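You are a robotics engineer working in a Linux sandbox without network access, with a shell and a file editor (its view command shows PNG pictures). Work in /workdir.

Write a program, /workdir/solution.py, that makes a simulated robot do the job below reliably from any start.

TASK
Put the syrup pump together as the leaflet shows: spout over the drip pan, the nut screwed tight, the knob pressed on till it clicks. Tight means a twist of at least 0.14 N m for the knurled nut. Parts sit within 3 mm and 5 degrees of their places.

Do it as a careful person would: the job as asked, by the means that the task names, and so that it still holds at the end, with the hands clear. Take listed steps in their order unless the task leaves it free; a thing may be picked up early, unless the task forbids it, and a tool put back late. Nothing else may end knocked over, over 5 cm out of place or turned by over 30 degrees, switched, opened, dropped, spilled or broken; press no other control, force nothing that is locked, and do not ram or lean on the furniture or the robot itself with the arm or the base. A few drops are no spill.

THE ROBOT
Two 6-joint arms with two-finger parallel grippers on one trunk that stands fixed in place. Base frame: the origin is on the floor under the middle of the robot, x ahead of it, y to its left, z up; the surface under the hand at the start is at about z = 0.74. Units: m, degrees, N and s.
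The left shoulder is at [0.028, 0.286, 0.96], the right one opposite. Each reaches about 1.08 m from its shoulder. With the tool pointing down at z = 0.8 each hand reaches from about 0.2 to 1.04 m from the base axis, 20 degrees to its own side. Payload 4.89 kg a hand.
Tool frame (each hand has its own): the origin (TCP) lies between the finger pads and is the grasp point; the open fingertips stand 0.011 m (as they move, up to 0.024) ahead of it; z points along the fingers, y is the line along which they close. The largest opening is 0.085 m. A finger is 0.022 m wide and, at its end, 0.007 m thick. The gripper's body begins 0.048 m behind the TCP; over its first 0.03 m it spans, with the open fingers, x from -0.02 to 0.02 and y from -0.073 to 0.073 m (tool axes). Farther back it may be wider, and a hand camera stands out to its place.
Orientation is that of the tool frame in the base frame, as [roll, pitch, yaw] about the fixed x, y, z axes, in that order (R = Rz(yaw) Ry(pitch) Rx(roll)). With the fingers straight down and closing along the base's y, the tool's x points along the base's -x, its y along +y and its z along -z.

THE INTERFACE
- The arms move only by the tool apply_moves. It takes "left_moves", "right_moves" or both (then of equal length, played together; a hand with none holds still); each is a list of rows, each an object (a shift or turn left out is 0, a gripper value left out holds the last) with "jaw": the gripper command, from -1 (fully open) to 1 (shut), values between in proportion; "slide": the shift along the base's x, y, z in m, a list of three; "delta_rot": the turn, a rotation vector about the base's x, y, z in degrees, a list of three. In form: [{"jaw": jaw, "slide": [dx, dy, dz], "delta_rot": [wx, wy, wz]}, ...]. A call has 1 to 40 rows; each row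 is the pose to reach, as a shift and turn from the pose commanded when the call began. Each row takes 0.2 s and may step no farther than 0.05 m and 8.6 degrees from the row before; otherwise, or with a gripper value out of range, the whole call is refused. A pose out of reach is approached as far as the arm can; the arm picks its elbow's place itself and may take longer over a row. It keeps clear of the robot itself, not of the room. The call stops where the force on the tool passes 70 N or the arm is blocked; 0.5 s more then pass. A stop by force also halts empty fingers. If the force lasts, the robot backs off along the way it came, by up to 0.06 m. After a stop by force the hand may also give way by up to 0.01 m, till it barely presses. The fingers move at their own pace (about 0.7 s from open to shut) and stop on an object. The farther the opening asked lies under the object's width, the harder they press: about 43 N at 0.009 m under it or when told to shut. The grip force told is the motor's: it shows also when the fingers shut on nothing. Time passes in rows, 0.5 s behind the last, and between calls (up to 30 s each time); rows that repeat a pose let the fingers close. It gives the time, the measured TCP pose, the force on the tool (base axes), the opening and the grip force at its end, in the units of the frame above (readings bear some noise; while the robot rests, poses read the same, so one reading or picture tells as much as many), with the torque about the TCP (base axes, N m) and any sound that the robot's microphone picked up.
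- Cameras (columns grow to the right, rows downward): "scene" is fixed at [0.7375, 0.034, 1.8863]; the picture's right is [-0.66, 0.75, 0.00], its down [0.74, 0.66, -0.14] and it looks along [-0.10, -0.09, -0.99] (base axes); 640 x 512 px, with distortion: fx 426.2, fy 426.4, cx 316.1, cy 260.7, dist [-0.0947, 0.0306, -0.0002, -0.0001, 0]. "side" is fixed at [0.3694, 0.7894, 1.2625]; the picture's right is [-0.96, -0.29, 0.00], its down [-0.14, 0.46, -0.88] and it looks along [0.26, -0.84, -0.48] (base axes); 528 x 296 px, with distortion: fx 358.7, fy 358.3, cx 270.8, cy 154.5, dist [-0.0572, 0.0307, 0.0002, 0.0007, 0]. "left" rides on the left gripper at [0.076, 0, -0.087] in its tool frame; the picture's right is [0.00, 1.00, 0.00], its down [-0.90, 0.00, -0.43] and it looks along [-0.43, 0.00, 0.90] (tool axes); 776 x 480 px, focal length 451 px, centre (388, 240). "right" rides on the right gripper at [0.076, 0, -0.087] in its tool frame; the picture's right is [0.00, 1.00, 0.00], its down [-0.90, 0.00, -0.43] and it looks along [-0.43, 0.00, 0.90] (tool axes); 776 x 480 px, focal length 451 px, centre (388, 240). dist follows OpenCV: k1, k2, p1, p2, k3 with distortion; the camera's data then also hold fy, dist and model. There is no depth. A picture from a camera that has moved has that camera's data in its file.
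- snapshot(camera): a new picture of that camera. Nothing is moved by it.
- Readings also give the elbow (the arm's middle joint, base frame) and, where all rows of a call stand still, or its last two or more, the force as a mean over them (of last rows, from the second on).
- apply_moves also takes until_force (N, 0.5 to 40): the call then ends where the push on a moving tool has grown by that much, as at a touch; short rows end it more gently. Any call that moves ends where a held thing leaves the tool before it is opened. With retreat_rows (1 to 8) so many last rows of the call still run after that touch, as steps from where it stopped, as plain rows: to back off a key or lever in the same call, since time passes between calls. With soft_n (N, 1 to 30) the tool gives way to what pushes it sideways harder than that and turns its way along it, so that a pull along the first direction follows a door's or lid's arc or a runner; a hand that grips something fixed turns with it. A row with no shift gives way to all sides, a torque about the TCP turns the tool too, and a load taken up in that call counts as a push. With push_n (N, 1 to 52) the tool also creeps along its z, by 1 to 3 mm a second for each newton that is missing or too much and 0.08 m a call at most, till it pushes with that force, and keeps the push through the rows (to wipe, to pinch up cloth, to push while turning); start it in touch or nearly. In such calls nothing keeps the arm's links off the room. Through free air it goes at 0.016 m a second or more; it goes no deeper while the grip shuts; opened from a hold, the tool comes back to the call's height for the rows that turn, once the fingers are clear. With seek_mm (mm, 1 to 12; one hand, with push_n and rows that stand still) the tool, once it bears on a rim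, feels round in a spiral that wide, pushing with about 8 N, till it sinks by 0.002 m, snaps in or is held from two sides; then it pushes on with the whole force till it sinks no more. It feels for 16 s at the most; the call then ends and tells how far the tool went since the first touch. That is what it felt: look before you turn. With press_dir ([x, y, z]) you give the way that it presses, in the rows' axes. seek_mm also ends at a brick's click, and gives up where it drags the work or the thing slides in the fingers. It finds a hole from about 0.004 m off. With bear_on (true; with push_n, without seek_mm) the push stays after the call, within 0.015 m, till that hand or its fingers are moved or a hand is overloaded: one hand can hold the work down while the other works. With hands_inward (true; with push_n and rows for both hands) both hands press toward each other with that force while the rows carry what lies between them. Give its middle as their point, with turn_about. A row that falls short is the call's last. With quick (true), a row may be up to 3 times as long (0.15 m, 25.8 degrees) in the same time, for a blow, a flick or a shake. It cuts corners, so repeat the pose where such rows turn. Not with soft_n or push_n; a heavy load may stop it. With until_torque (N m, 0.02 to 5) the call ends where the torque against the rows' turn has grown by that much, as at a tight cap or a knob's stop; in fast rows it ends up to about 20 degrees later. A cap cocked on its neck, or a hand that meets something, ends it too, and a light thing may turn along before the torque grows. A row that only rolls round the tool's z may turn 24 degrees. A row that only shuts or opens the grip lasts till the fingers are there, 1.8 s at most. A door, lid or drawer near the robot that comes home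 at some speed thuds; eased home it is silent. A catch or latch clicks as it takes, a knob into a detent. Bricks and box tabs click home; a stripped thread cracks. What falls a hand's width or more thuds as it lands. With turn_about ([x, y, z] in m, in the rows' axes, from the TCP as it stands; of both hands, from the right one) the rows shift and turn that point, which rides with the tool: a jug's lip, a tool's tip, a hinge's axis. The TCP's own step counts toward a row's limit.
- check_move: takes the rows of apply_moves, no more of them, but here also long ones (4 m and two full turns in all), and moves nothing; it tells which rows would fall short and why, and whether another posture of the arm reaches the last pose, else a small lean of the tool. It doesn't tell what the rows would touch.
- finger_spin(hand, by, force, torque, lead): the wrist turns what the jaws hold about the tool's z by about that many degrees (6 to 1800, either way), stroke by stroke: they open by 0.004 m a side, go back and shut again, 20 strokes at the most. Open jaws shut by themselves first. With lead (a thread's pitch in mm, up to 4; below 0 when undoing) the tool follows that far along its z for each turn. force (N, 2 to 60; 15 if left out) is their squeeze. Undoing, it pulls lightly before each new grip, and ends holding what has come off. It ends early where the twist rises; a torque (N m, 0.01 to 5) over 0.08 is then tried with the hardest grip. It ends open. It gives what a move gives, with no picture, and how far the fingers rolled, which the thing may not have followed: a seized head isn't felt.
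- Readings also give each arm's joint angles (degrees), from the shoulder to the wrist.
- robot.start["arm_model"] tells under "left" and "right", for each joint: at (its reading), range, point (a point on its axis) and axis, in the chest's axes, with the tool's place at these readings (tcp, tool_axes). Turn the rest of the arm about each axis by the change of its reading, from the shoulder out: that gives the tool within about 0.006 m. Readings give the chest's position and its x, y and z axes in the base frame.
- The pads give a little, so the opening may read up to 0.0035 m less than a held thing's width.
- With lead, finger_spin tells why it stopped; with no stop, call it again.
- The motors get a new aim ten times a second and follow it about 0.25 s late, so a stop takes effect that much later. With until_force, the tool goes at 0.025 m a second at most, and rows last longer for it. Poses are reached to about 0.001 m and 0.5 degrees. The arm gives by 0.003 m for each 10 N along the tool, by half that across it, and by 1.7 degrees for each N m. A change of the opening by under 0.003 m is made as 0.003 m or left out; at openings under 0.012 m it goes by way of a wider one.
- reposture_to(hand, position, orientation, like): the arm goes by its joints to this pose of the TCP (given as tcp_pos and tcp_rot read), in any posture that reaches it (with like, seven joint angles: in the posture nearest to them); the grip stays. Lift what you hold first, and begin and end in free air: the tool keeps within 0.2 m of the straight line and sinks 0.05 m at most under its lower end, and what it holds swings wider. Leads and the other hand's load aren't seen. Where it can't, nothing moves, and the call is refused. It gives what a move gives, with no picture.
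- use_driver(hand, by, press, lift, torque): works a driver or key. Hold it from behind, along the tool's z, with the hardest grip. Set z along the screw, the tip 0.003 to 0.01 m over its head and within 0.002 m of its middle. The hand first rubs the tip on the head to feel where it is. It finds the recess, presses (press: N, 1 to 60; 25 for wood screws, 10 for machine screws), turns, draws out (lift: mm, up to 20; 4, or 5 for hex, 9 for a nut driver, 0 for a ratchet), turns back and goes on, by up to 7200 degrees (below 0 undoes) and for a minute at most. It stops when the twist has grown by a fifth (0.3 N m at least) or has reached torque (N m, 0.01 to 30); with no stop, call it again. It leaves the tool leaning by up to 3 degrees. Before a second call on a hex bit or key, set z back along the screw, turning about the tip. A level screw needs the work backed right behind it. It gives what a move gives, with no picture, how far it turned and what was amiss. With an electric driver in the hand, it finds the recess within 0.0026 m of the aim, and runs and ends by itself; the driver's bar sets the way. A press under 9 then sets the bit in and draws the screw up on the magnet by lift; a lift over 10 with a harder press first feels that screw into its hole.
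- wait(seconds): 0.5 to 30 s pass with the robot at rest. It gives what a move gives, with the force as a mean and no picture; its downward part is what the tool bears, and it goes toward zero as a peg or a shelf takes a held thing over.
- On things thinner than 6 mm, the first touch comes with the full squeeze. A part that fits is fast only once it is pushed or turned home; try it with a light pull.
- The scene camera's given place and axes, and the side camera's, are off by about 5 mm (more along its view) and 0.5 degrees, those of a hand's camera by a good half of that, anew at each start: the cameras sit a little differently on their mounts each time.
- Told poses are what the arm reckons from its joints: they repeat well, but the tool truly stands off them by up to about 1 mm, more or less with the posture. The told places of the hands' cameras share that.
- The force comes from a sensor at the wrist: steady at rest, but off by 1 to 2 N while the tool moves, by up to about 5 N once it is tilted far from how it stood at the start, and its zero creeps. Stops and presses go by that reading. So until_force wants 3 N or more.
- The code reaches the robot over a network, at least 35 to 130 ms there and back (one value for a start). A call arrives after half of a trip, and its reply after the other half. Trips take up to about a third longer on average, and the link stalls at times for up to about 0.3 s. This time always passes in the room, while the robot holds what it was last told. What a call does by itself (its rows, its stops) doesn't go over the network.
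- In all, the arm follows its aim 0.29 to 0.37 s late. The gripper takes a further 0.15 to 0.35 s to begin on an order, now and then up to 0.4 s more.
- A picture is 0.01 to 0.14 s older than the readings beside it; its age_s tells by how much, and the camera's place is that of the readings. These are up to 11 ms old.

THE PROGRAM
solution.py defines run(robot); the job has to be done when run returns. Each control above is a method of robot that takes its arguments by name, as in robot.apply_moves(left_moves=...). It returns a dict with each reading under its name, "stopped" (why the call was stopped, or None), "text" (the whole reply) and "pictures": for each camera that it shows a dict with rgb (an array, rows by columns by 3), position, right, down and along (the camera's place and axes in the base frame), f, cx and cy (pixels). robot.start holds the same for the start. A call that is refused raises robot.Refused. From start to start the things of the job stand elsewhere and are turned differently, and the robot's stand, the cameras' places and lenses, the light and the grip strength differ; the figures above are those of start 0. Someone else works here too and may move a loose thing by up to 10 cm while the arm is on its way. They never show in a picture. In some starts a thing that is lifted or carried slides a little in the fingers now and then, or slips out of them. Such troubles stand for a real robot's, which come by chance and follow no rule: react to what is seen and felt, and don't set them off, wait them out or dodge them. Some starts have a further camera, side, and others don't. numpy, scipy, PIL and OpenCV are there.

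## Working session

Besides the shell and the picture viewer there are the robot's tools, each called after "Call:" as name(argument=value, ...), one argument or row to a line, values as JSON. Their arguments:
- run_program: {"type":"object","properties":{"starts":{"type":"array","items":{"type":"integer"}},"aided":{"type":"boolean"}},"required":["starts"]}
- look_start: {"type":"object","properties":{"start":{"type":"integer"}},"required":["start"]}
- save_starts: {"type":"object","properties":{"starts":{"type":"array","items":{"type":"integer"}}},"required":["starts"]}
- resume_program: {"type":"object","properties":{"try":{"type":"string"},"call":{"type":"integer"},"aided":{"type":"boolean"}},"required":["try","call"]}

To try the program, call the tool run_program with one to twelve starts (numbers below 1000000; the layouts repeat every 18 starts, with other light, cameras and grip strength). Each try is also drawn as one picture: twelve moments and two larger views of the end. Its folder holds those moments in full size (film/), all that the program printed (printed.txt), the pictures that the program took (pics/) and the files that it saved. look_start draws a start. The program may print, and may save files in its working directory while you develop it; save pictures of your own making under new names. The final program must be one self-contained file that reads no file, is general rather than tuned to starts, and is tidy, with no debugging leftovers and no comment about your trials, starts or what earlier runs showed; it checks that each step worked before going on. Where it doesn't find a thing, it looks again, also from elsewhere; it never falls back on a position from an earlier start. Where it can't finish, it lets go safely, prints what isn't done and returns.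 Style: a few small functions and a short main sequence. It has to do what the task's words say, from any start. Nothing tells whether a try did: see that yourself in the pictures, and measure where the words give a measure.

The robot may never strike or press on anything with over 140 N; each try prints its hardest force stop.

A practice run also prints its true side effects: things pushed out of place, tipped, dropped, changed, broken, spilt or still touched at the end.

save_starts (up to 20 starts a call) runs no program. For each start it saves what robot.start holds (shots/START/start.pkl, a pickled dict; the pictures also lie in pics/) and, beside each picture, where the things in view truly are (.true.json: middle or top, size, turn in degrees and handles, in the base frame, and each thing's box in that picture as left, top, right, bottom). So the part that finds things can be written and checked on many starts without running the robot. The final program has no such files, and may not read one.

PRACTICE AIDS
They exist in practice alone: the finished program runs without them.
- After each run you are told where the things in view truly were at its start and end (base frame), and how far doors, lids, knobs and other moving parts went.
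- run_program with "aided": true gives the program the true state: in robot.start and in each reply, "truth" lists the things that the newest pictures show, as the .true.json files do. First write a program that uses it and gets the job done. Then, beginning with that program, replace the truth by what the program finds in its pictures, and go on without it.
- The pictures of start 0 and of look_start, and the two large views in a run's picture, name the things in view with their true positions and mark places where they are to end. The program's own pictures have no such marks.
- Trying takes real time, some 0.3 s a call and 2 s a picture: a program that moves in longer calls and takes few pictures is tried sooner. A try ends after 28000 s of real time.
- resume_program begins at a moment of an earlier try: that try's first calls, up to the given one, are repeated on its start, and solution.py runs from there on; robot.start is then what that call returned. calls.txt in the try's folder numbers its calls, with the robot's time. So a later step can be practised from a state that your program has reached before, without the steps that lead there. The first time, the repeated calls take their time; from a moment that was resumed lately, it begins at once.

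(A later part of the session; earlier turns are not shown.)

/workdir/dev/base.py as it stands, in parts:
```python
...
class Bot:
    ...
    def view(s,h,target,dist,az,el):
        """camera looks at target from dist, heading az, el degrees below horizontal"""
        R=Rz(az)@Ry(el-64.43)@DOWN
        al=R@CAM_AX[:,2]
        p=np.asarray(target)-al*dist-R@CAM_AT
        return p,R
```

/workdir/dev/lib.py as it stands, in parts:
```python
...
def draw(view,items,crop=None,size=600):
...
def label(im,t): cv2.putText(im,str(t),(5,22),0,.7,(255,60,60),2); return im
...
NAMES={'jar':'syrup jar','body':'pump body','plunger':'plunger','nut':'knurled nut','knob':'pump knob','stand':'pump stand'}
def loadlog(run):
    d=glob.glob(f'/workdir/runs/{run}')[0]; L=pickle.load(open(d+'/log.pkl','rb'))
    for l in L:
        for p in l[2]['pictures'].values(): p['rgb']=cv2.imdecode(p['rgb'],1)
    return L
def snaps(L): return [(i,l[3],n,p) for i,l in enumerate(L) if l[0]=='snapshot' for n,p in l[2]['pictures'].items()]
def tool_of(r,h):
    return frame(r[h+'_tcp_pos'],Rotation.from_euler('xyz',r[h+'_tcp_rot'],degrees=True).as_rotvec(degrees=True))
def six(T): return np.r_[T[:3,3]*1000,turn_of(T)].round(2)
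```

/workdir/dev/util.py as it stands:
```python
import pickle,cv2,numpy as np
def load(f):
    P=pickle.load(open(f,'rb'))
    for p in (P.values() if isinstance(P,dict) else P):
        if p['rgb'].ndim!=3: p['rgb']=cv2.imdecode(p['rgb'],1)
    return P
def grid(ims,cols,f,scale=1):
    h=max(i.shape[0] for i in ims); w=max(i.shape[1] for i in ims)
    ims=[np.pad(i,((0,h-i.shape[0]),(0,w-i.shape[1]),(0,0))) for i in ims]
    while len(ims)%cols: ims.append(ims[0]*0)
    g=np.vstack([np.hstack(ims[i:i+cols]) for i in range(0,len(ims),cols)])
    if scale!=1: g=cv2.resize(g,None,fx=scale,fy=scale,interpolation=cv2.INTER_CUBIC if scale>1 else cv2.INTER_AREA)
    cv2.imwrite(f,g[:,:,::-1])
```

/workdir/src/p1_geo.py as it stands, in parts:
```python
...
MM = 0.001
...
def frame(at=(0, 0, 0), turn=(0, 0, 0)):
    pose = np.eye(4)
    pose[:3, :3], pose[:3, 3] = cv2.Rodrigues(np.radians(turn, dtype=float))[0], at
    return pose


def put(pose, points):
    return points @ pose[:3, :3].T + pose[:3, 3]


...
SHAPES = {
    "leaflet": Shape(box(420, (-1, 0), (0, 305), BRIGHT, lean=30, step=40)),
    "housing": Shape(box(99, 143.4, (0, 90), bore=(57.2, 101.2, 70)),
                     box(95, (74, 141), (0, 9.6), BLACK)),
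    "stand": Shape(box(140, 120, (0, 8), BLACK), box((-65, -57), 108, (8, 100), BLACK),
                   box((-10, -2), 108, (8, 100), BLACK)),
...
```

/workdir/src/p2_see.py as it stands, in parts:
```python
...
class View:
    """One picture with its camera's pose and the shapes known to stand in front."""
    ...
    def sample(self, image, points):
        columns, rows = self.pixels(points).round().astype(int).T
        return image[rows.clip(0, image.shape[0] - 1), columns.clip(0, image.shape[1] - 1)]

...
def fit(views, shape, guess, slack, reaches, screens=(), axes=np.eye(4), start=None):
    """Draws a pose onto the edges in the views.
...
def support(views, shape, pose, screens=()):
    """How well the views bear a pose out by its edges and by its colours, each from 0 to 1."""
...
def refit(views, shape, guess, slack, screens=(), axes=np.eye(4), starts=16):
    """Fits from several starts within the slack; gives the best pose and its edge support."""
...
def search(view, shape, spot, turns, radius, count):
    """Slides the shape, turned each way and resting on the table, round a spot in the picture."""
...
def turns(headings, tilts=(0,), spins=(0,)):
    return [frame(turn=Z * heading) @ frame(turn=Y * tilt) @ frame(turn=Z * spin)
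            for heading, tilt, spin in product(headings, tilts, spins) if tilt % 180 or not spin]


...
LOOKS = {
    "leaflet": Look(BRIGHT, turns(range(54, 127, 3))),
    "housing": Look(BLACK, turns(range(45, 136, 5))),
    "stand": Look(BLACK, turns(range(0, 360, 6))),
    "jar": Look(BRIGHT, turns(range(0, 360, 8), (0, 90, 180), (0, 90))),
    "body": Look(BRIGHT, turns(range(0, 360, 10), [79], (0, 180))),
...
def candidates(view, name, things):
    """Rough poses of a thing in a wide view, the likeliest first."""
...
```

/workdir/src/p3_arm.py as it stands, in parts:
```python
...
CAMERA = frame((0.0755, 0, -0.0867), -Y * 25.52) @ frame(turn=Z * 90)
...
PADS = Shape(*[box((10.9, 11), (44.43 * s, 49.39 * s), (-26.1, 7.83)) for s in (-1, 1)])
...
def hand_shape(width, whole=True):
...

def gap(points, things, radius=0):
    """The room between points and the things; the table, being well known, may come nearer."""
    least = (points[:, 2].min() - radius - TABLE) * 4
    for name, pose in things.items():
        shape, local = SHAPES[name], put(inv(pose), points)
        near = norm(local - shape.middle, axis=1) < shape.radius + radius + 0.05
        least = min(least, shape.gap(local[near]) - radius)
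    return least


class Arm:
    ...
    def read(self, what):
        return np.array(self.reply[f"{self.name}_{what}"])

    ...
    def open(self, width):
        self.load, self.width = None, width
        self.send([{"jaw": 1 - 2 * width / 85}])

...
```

View /workdir/pics/a.png

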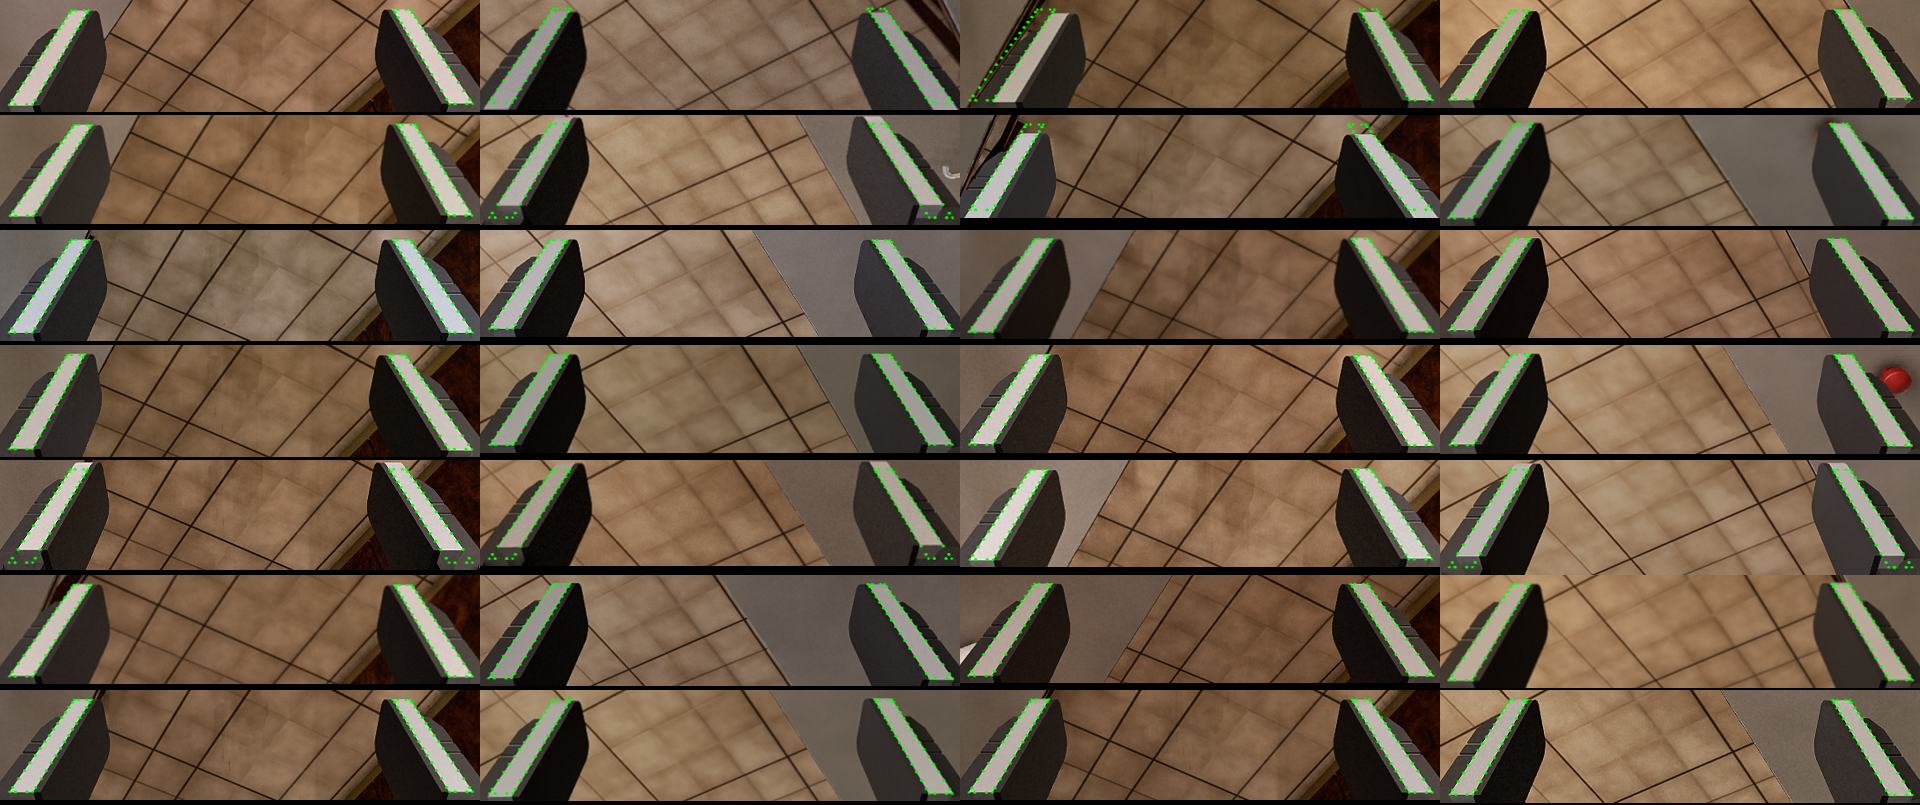

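```bash
cd /workdir && python3 - <<'E'
s=open('src/p3_arm.py').read()
s=s.replace('''def gap(points''','''def mount_error(view, tool):
    """How a hand's camera truly sits, from the light strips on the pads of the open fingers."""
    rims = [((y, z), (y + 1.6 * way, z)) for y, way in ((45.2, -1), (48.6, 1)) for z in range(-24, 4, 3)]
    rims += [((y, -25.1), (y, -27.1)) for y in np.linspace(45.5, 48.5, 10)]
    pairs = np.array([[(11, y * side, z) for y, z in pair] for pair in rims for side in (-1, 1)])
    shifts = np.mgrid[-8:8:0.7, -8:8:0.7, -12:12:0.7].reshape(3, -1).T
    tones = view.sample(view.tone[..., 1], put(tool, (pairs + shifts[:, None, None]) * MM))
    guess = tool @ frame(shifts[np.minimum(tones[0] - tones[1], 0.8).mean(0).argmax()] * MM)
    seen = fit([view], PADS, guess, (1, 1, 1, 0.05, 0.05, 0.05), (3, 2, 1.5, 1, 1))
    return inv(view.pose) @ tool @ inv(seen) @ view.pose


def gap(points''')
open('src/p3_arm.py','w').write(s)
E
cat > /tmp/t4.py <<'E'
exec(open('/workdir/dev/lib.py').read())
ims=[]
for d in sorted(glob.glob('runs/01[23]_*')):
    L=loadlog(d[5:]); S=snaps(L)
    for i,t,h,p in S[:2]:
        out=[]
        for pic,r in((L[0][2]['pictures'][h],L[0][2]),(p,L[i-1][2])):
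            v=View(pic); v.pose=CAMERA; M=mount_error(v,np.eye(4)); v.pose=CAMERA@M
            out.append(f'{support([v],PADS,np.eye(4))[0]:.2f} {six(M)[:3]}')
        ims.append(draw(v,[(PADS,np.eye(4))],10,480))
        print(d[5:],h,*out)
grid(ims,4,'pics/a.png')
E
time python3 /tmp/t4.py
```

```text
012_start19 left 0.80 [ 0.19 -2.62 -1.24] 0.81 [ 0.16 -2.62 -1.23]
012_start19 right 0.65 [-1.27 -2.16  7.7 ] 0.64 [-1.32 -1.94  7.02]
012_start30 left 0.76 [ 2.44 -2.26 -6.51] 0.77 [ 2.39 -2.09 -6.51]
012_start30 right 0.80 [ 1.26  1.01 -4.27] 0.78 [ 1.29  0.99 -4.32]
013_start18 left 0.78 [ 3.15 -0.67 -3.78] 0.78 [ 3.14 -0.68 -3.7 ]
013_start18 right 0.74 [-1.85 -0.32 -0.21] 0.73 [-1.86 -0.33 -0.2 ]
013_start20 left 0.83 [-3.93  1.75  2.36] 0.79 [-3.95  1.86  2.06]
013_start20 right 0.64 [ 0.36 -1.7   6.02] 0.64 [ 0.35 -1.69  6.05]
013_start21 left 0.87 [ 0.04 -1.5  -0.46] 0.87 [ 0.02 -1.51 -0.46]
013_start21 right 0.85 [-0.94  1.24 -2.54] 0.84 [-0.94  1.24 -2.51]
013_start22 left 0.67 [ 0.95 -0.65  4.04] 0.69 [ 0.99 -0.68  3.95]
013_start22 right 0.83 [-1.2   0.48  5.85] 0.83 [-1.2   0.52  5.75]
013_start23 left 0.83 [-3.4  -2.91 -0.45] 0.83 [-3.43 -2.83 -0.64]
013_start23 right 0.79 [-0.46  0.34 -1.97] 0.80 [-0.43  0.34 -2.08]
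013_start24 left 0.85 [ 0.54  0.75 -2.  ] 0.85 [ 0.51  0.71 -1.92]
013_start24 right 0.81 [ 1.18 -0.56 -2.77] 0.80 [ 1.18 -0.56 -2.79]
013_start26 left 0.89 [-1.76 -0.22 -1.02] 0.88 [-1.78 -0.22 -1.04]
013_start26 right 0.71 [ 1.53  2.49 -4.54] 0.70 [ 1.53  2.43 -4.52]
013_start27 left 0.83 [-0.19  0.19 -3.89] 0.82 [-0.21  0.12 -3.78]
013_start27 right 0.85 [-0.03 -4.2  -4.43] 0.84 [-0.02 -4.2  -4.43]
013_start28 left 0.74 [ 1.52 -0.6  -0.4 ] 0.69 [ 1.55 -0.49 -0.09]
013_start28 right 0.77 [-1.29 -1.54  6.42] 0.78 [-1.28 -1.5   6.34]
013_start32 left 0.85 [0.2  0.28 5.32] 0.85 [0.18 0.28 5.3 ]
013_start32 right 0.64 [ 0.33 -3.72  2.05] 0.64 [ 0.34 -3.75  2.13]
013_start33 left 0.85 [ 0.86 -0.69  1.79] 0.85 [ 0.84 -0.69  1.82]
013_start33 right 0.72 [ 1.52 -2.87  0.05] 0.71 [ 1.56 -2.96  0.1 ]
013_start35 left 0.86 [-0.21 -1.5   0.55] 0.85 [-0.24 -1.5   0.55]
013_start35 right 0.87 [-1.05 -3.59 -2.39] 0.80 [-1.05 -3.93 -1.65]
real	0m25.661s
user	0m21.840s
sys	0m3.626s
```

View /workdir/pics/a.png

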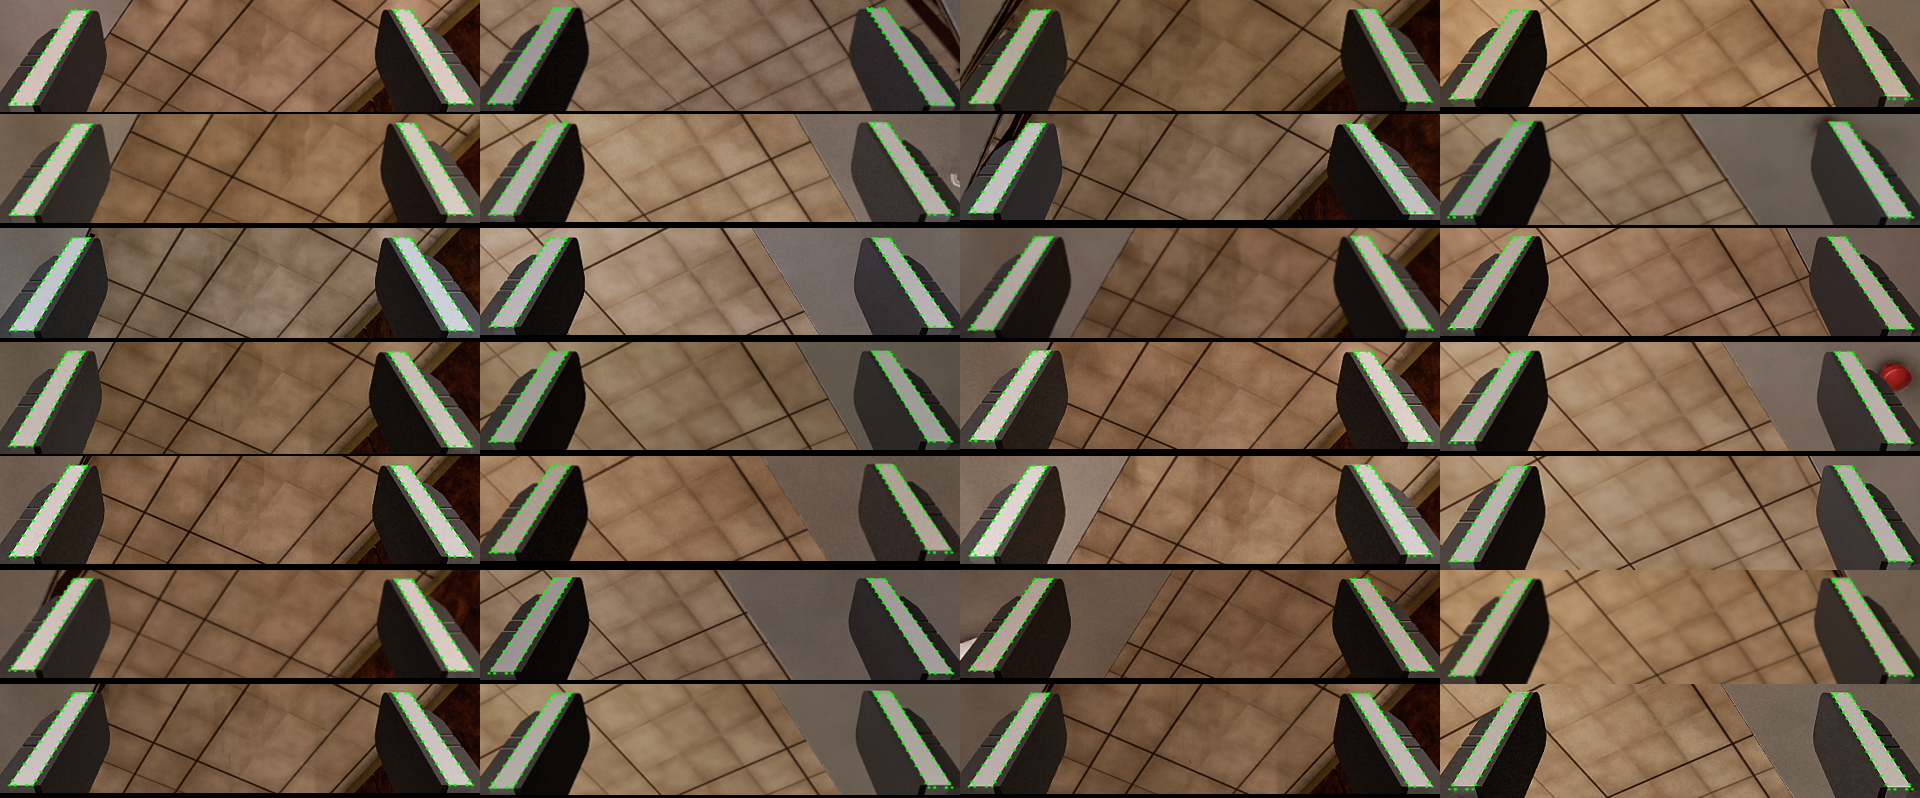

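```bash
cd /workdir && cat >> src/p2_see.py <<'E'


ANY_TURN = [turn for tilt in range(0, 181, 15) for turn in turns(
    range(0, 360, 15), [tilt], np.arange(0, 360, 360 / (1 + round(23 * np.sin(np.radians(tilt))))))]


def screens_of(things, name):
    return [(SHAPES[other], pose, -MM) for other, pose in things.items() if other != name]


def identify(views, name, spot, screens, tried, slack):
    shape = SHAPES[name]
    rough = [pose for view in views for _, pose in search(view, shape, spot, tried, 0.05, 15)]
    fits = [fit(views, shape, pose, slack, (12, 9, 6, 4, 3, 2, 1), screens) for pose in rough]
    best = max(fits, key=lambda pose: support(views, shape, pose, screens)[0])
    return refit(views, shape, best, np.minimum(slack, 2), screens)
E
cat > /tmp/t5.py <<'E'
exec(open('/workdir/dev/lib.py').read())
def job(d):
    L=loadlog(d[5:]); S=snaps(L); M={}; ims={}; out=[]
    for h in('left','right'): M[h]=mount_error(View(L[0][2]['pictures'][h]),tool_of(L[0][2],h))
    v=View(S[2][3]); th={}; tr={t['name']:t for l in L for t in l[2].get('truth') or []}; sc={}
    for n in SHAPES:
        c=candidates(v,n,th); sc[n]='/'.join('%.2f'%x[0] for x in c[:3])
        if c: th[n]=c[0][1]
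    def err(n,T): return (put(T,SHAPES[n].middle)-tr[NAMES[n]]['centre'])*1000 if NAMES.get(n) in tr else np.zeros(3)
    for n in ['housing','jar','body','plunger','nut','knob']:
        V=[]
        for i,t,h,p in S:
            if t==n: w=View(p,M[h]); w.screens.append((hand_shape(85,False),tool_of(L[i-1][2],h),.0015)); V.append(w)
        o=f'{d[-2:]} {n:8} scene {sc[n]:15} e{norm(err(n,th[n])) if n in th else -1:4.0f}'
        if n=='plunger': th[n]=th['stand']@frame((.0477,0,.008))
        R=[]
        for tried,slack in [(LOOKS[n].turns,(10,10,1,.5,.5,5) if n not in('body','plunger') else (8,)*6)]+([(ANY_TURN,(8,)*6)] if n=='body' else []):
            t=time.time(); s,T=identify(V,n,put(th[n],SHAPES[n].middle),screens_of(th,n),tried,slack); R.append((s,T))
            o+=f" | {s:.2f} {np.round(err(n,T),1)} tilt {np.degrees(np.arccos(T[2,2])):.1f}/{tr.get(NAMES.get(n),{}).get('tilt')} {time.time()-t:.0f}s"
        th[n]=max(R,key=lambda r:r[0])[1]; out.append((n,o)); ims[n]=[label(draw(w,[(SHAPES[n],th[n])],12,270),d[-2:]) for w in V]
    pickle.dump(th,open(f'dev/th{int(d[-2:])%18}.pkl','wb'))
    return out,ims
from multiprocessing import Pool
R=Pool(2).map(job,sorted(glob.glob('runs/01[23]_*')))
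for n in ['housing','jar','body','plunger','nut','knob']:
    for out,_ in R: print(dict(out)[n])
    grid([i for _,ims in R for i in ims[n]],7,f'pics/f_{n}.png')
E
time OMP_NUM_THREADS=1 OPENBLAS_NUM_THREADS=1 python3 /tmp/t5.py
```

```text
19 housing  scene 0.89/0.89/0.57  e   0 | 0.78 [0. 0. 0.] tilt 0.6/None 5s
30 housing  scene 0.87/0.57/0.48  e   0 | 0.72 [0. 0. 0.] tilt 0.6/None 5s
18 housing  scene 0.92/0.92/0.89  e   0 | 0.75 [0. 0. 0.] tilt 0.8/None 5s
20 housing  scene 0.98/0.98/0.88  e   0 | 0.66 [0. 0. 0.] tilt 1.0/None 5s
21 housing  scene 1.05/1.05/1.02  e   0 | 0.74 [0. 0. 0.] tilt 1.0/None 5s
22 housing  scene 1.03/1.02/0.58  e   0 | 0.69 [0. 0. 0.] tilt 1.0/None 6s
23 housing  scene 1.05/0.56/0.56  e   0 | 0.73 [0. 0. 0.] tilt 1.2/None 5s
24 housing  scene 0.89/0.56/0.31  e   0 | 0.74 [0. 0. 0.] tilt 1.0/None 5s
26 housing  scene 0.87/0.86/0.55  e   0 | 0.70 [0. 0. 0.] tilt 0.9/None 5s
27 housing  scene 1.04/1.04/0.62  e   0 | 0.80 [0. 0. 0.] tilt 0.6/None 5s
28 housing  scene 0.76/0.76/0.52  e   0 | 0.63 [0. 0. 0.] tilt 0.8/None 5s
32 housing  scene 0.73/0.58/0.53  e   0 | 0.73 [0. 0. 0.] tilt 1.2/None 5s
33 housing  scene 0.91/0.90/0.60  e   0 | 0.64 [0. 0. 0.] tilt 0.8/None 5s
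35 housing  scene 0.95/0.92/0.60  e   0 | 0.73 [0. 0. 0.] tilt 0.9/None 5s
19 jar      scene 0.74/0.74/0.72  e  12 | 0.79 [-0.4 -1.  -0.3] tilt 89.5/0 6s
30 jar      scene 1.04/1.04/0.80  e  17 | 0.76 [-1.2 -0.5 -0.3] tilt 90.1/0 6s
18 jar      scene 1.08/0.78/0.61  e  12 | 0.80 [-1.6  1.  -0.4] tilt 179.7/0 6s
20 jar      scene 1.05/0.88/0.68  e  18 | 0.90 [-0.2 -0.   0.6] tilt 89.9/0 5s
21 jar      scene 1.02/1.01/0.84  e   7 | 0.80 [1.  0.9 0.3] tilt 89.9/0 6s
22 jar      scene 0.95/0.95/0.69  e  18 | 0.81 [-1.4 -0.1  0.5] tilt 89.9/0 6s
23 jar      scene 1.09/1.09/0.66  e   7 | 0.80 [0.5 1.1 0.4] tilt 179.8/0 6s
24 jar      scene 1.01/1.01/0.68  e   8 | 0.85 [-0.1 -0.7 -0.2] tilt 179.8/0 6s
26 jar      scene 1.08/1.08/0.60  e   9 | 0.86 [ 1.5 -1.1  0.6] tilt 179.5/0 6s
27 jar      scene 1.02/0.76/0.75  e   9 | 0.88 [ 0.3 -0.9  0.8] tilt 90.0/0 5s
28 jar      scene 1.03/1.03/0.81  e  18 | 0.77 [-0.8 -1.1 -0.6] tilt 179.5/0 6s
32 jar      scene 1.06/1.06/0.70  e   8 | 0.90 [ 0.8 -1.  -0.1] tilt 179.7/0 5s
33 jar      scene 1.11/1.10/0.68  e  12 | 0.91 [-0.   0.   0.6] tilt 90.0/0 5s
35 jar      scene 1.06/1.06/0.68  e  15 | 0.85 [-1.1 -1.2  0.6] tilt 0.6/0 6s
19 body     scene 0.67/0.65/0.41  e  12 | 0.67 [-2.6 -2.1  1.4] tilt 77.1/77 5s | 0.67 [-2.6 -2.2  1.7] tilt 77.0/77 29s
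30 body     scene 0.86/0.85/0.41  e  18 | 0.69 [-1.3  0.1 -0.7] tilt 79.0/79 6s | 0.64 [-2.4  0.3  0.2] tilt 79.9/79 29s
18 body     scene 0.86/0.78/0.69  e   7 | 0.73 [-1.3  2.5  1.5] tilt 79.4/79 6s | 0.73 [-1.3  2.5  1.5] tilt 79.4/79 29s
20 body     scene 0.88/0.62/0.52  e  19 | 0.72 [-0.9 -1.5 -1. ] tilt 78.8/79 5s | 0.72 [-0.9 -1.5 -1. ] tilt 78.8/79 30s
21 body     scene 0.96/0.60/0.53  e   5 | 0.83 [-1.  -0.9  1.1] tilt 79.0/79 6s | 0.83 [-1.1 -0.9  1.1] tilt 79.1/79 29s
22 body     scene 0.87/0.87/0.63  e  17 | 0.72 [-1.4 -1.6  0.3] tilt 79.2/79 6s | 0.72 [-1.4 -1.6  0.3] tilt 79.2/79 29s
23 body     scene 0.94/0.94/0.46  e   6 | 0.77 [-2.3 -2.6  0.9] tilt 77.7/77 6s | 0.75 [-2.2 -2.5  0.8] tilt 77.5/77 29s
24 body     scene 0.90/0.89/0.58  e   8 | 0.78 [-1.8 -0.4 -0.1] tilt 78.6/79 6s | 0.78 [-1.8 -0.4 -0.1] tilt 78.6/79 29s
26 body     scene 0.92/0.92/0.41  e  10 | 0.69 [-0.2  0.7  0.9] tilt 78.7/79 6s | 0.69 [-0.2  0.7  0.9] tilt 78.7/79 27s
27 body     scene 0.78/0.67/0.57  e  12 | 0.76 [-1.9 -0.6  0.3] tilt 79.3/79 5s | 0.58 [-2.6  1.3 -2.1] tilt 85.2/79 29s
28 body     scene 0.85/0.83/0.66  e  18 | 0.75 [ 0. -3.  1.] tilt 71.1/71 6s | 0.75 [ 0.  -3.   0.9] tilt 71.1/71 27s
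32 body     scene 0.70/0.66/0.53  e   8 | 0.74 [1.6 0.1 1.1] tilt 69.9/70 5s | 0.77 [1.5 0.1 1.3] tilt 69.7/70 27s
33 body     scene 0.47/0.39/0.36  e  88 | 0.36 [-48.6  91.2 -51.5] tilt 77.6/8 5s | 0.42 [-43.8  23.2 -16.8] tilt 150.8/8 29s
35 body     scene 0.53/0.48/0.07  e 181 | 0.43 [193.1 -70.6 -42.4] tilt 79.3/70 5s | 0.39 [168.1 -45.1  15.9] tilt 122.9/70 28s
19 plunger  scene 0.67/0.62/0.54  e  22 | 0.58 [-1.3 -2.   1.8] tilt 9.0/9 4s
30 plunger  scene 0.89/0.57/0.55  e  22 | 0.63 [ 0.6  0.3 -0.6] tilt 0.6/0 4s
18 plunger  scene 0.95/0.74/0.74  e  11 | 0.66 [-0.9 -0.1 -0.8] tilt 1.3/0 4s
20 plunger  scene 0.89/0.72/0.72  e  25 | 0.55 [-2.  -1.7  0.7] tilt 0.9/0 4s
21 plunger  scene 0.84            e  12 | 0.67 [-1.4 -1.  -1.7] tilt 1.9/0 4s
22 plunger  scene 0.83/0.75/0.59  e  17 | 0.69 [ 0.6 -1.2  0.2] tilt 0.8/0 4s
23 plunger  scene 0.92/0.92/0.92  e  10 | 0.61 [-0.9 -2.6 -1.6] tilt 10.5/9 4s
24 plunger  scene 0.62/0.57/0.48  e  59 | 0.63 [-0.8 -1.2 -1.2] tilt 1.2/0 4s
26 plunger  scene 0.83/0.80/0.58  e  20 | 0.61 [-0.6 -0.6  0.6] tilt 0.7/0 4s
27 plunger  scene 0.86/0.85/0.85  e  12 | 0.74 [-1.  -1.3 -0.8] tilt 1.3/0 3s
28 plunger  scene 0.88            e  13 | 0.66 [-1.1 -1.2 -0.7] tilt 1.1/0 4s
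32 plunger  scene 0.88/0.88/0.56  e  21 | 0.54 [-0.6 -1.6 -2.5] tilt 0.2/0 4s
33 plunger  scene 0.95            e   8 | 0.62 [-0.2 -0.6 -1.8] tilt 0.8/0 4s
35 plunger  scene 0.69/0.65/0.64  e  16 | 0.72 [-0.9 -0.1  0.7] tilt 1.1/0 4s
19 nut      scene 0.92/0.88       e  13 | 0.79 [-0.6 -0.3 -1.5] tilt 179.8/0 3s
30 nut      scene 0.93/0.93       e  17 | 0.76 [-0.5 -0.6 -2.3] tilt 180.0/0 3s
18 nut      scene 0.90/0.90       e  13 | 0.68 [-1.3  1.8  0. ] tilt 0.4/0 3s
20 nut      scene 0.92/0.92/0.91  e  21 | 0.78 [ 0.1  1.  -1.4] tilt 179.4/0 2s
21 nut      scene 0.90/0.85       e   5 | 0.83 [ 0.7  0.3 -1. ] tilt 179.7/0 3s
22 nut      scene 0.94            e  18 | 0.79 [-1.1 -1.2 -2. ] tilt 179.8/0 3s
23 nut      scene 0.91/0.87       e   5 | 0.79 [ 0.3  2.1 -1.5] tilt 179.9/0 3s
24 nut      scene 0.88/0.88       e   6 | 0.78 [-0.6  0.1 -1.5] tilt 179.7/0 3s
26 nut      scene 0.86/0.85       e   6 | 0.82 [ 0.5 -0.7 -0.6] tilt 179.5/0 2s
27 nut      scene 0.91/0.90       e   8 | 0.80 [-0.7 -0.6 -1.1] tilt 179.8/0 2s
28 nut      scene 0.98/0.97       e  20 | 0.78 [ 0.2 -0.2 -1.4] tilt 179.7/0 2s
32 nut      scene 0.90/0.90/0.89  e   9 | 0.82 [ 0.8 -0.3 -0.8] tilt 179.5/0 2s
33 nut      scene 0.94/0.93       e  12 | 0.73 [-0.7  1.   0. ] tilt 0.4/0 3s
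35 nut      scene 0.87/0.87       e  14 | 0.83 [-0.8 -0.9 -1.1] tilt 179.6/0 3s
19 knob     scene 0.94/0.92       e  10 | 0.70 [-2.  -0.7 -0.4] tilt 0.2/0 3s
30 knob     scene 1.02            e  22 | 0.73 [-1.  -0.2 -1.2] tilt 0.2/0 3s
18 knob     scene 1.03            e  10 | 0.74 [-0.3  0.5 -0.2] tilt 0.4/0 3s
20 knob     scene 1.00            e  17 | 0.70 [-2.7  0.9 -0.7] tilt 0.5/0 3s
21 knob     scene 0.99            e   9 | 0.75 [-1.1  0.2 -1.4] tilt 0.3/0 3s
22 knob     scene 0.91/0.91       e  17 | 0.77 [ 0.7 -0.5 -1. ] tilt 0.2/0 3s
23 knob     scene 1.01            e   3 | 0.74 [-2.4 -0.7 -0.8] tilt 0.4/0 3s
24 knob     scene 0.95            e   9 | 0.73 [-0.6 -0.7 -0.8] tilt 0.1/0 3s
26 knob     scene 0.85            e   9 | 0.69 [-0.7 -1.4 -0.7] tilt 0.3/0 3s
27 knob     scene 0.98/0.97       e   8 | 0.74 [-1.3 -0.4 -1.5] tilt 0.2/0 3s
28 knob     scene 1.02            e  15 | 0.72 [-1.6 -1.2 -1.5] tilt 0.0/0 3s
32 knob     scene 0.97            e   8 | 0.70 [-1.  -0.3 -0.9] tilt 0.3/0 3s
33 knob     scene 0.98            e  11 | 0.67 [-0.6 -0.8 -1.3] tilt 0.1/0 3s
35 knob     scene 1.00            e  11 | 0.78 [-0.5  1.1 -0. ] tilt 0.3/0 3s
real	8m20.702s
user	14m8.048s
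sys	0m6.013s
```

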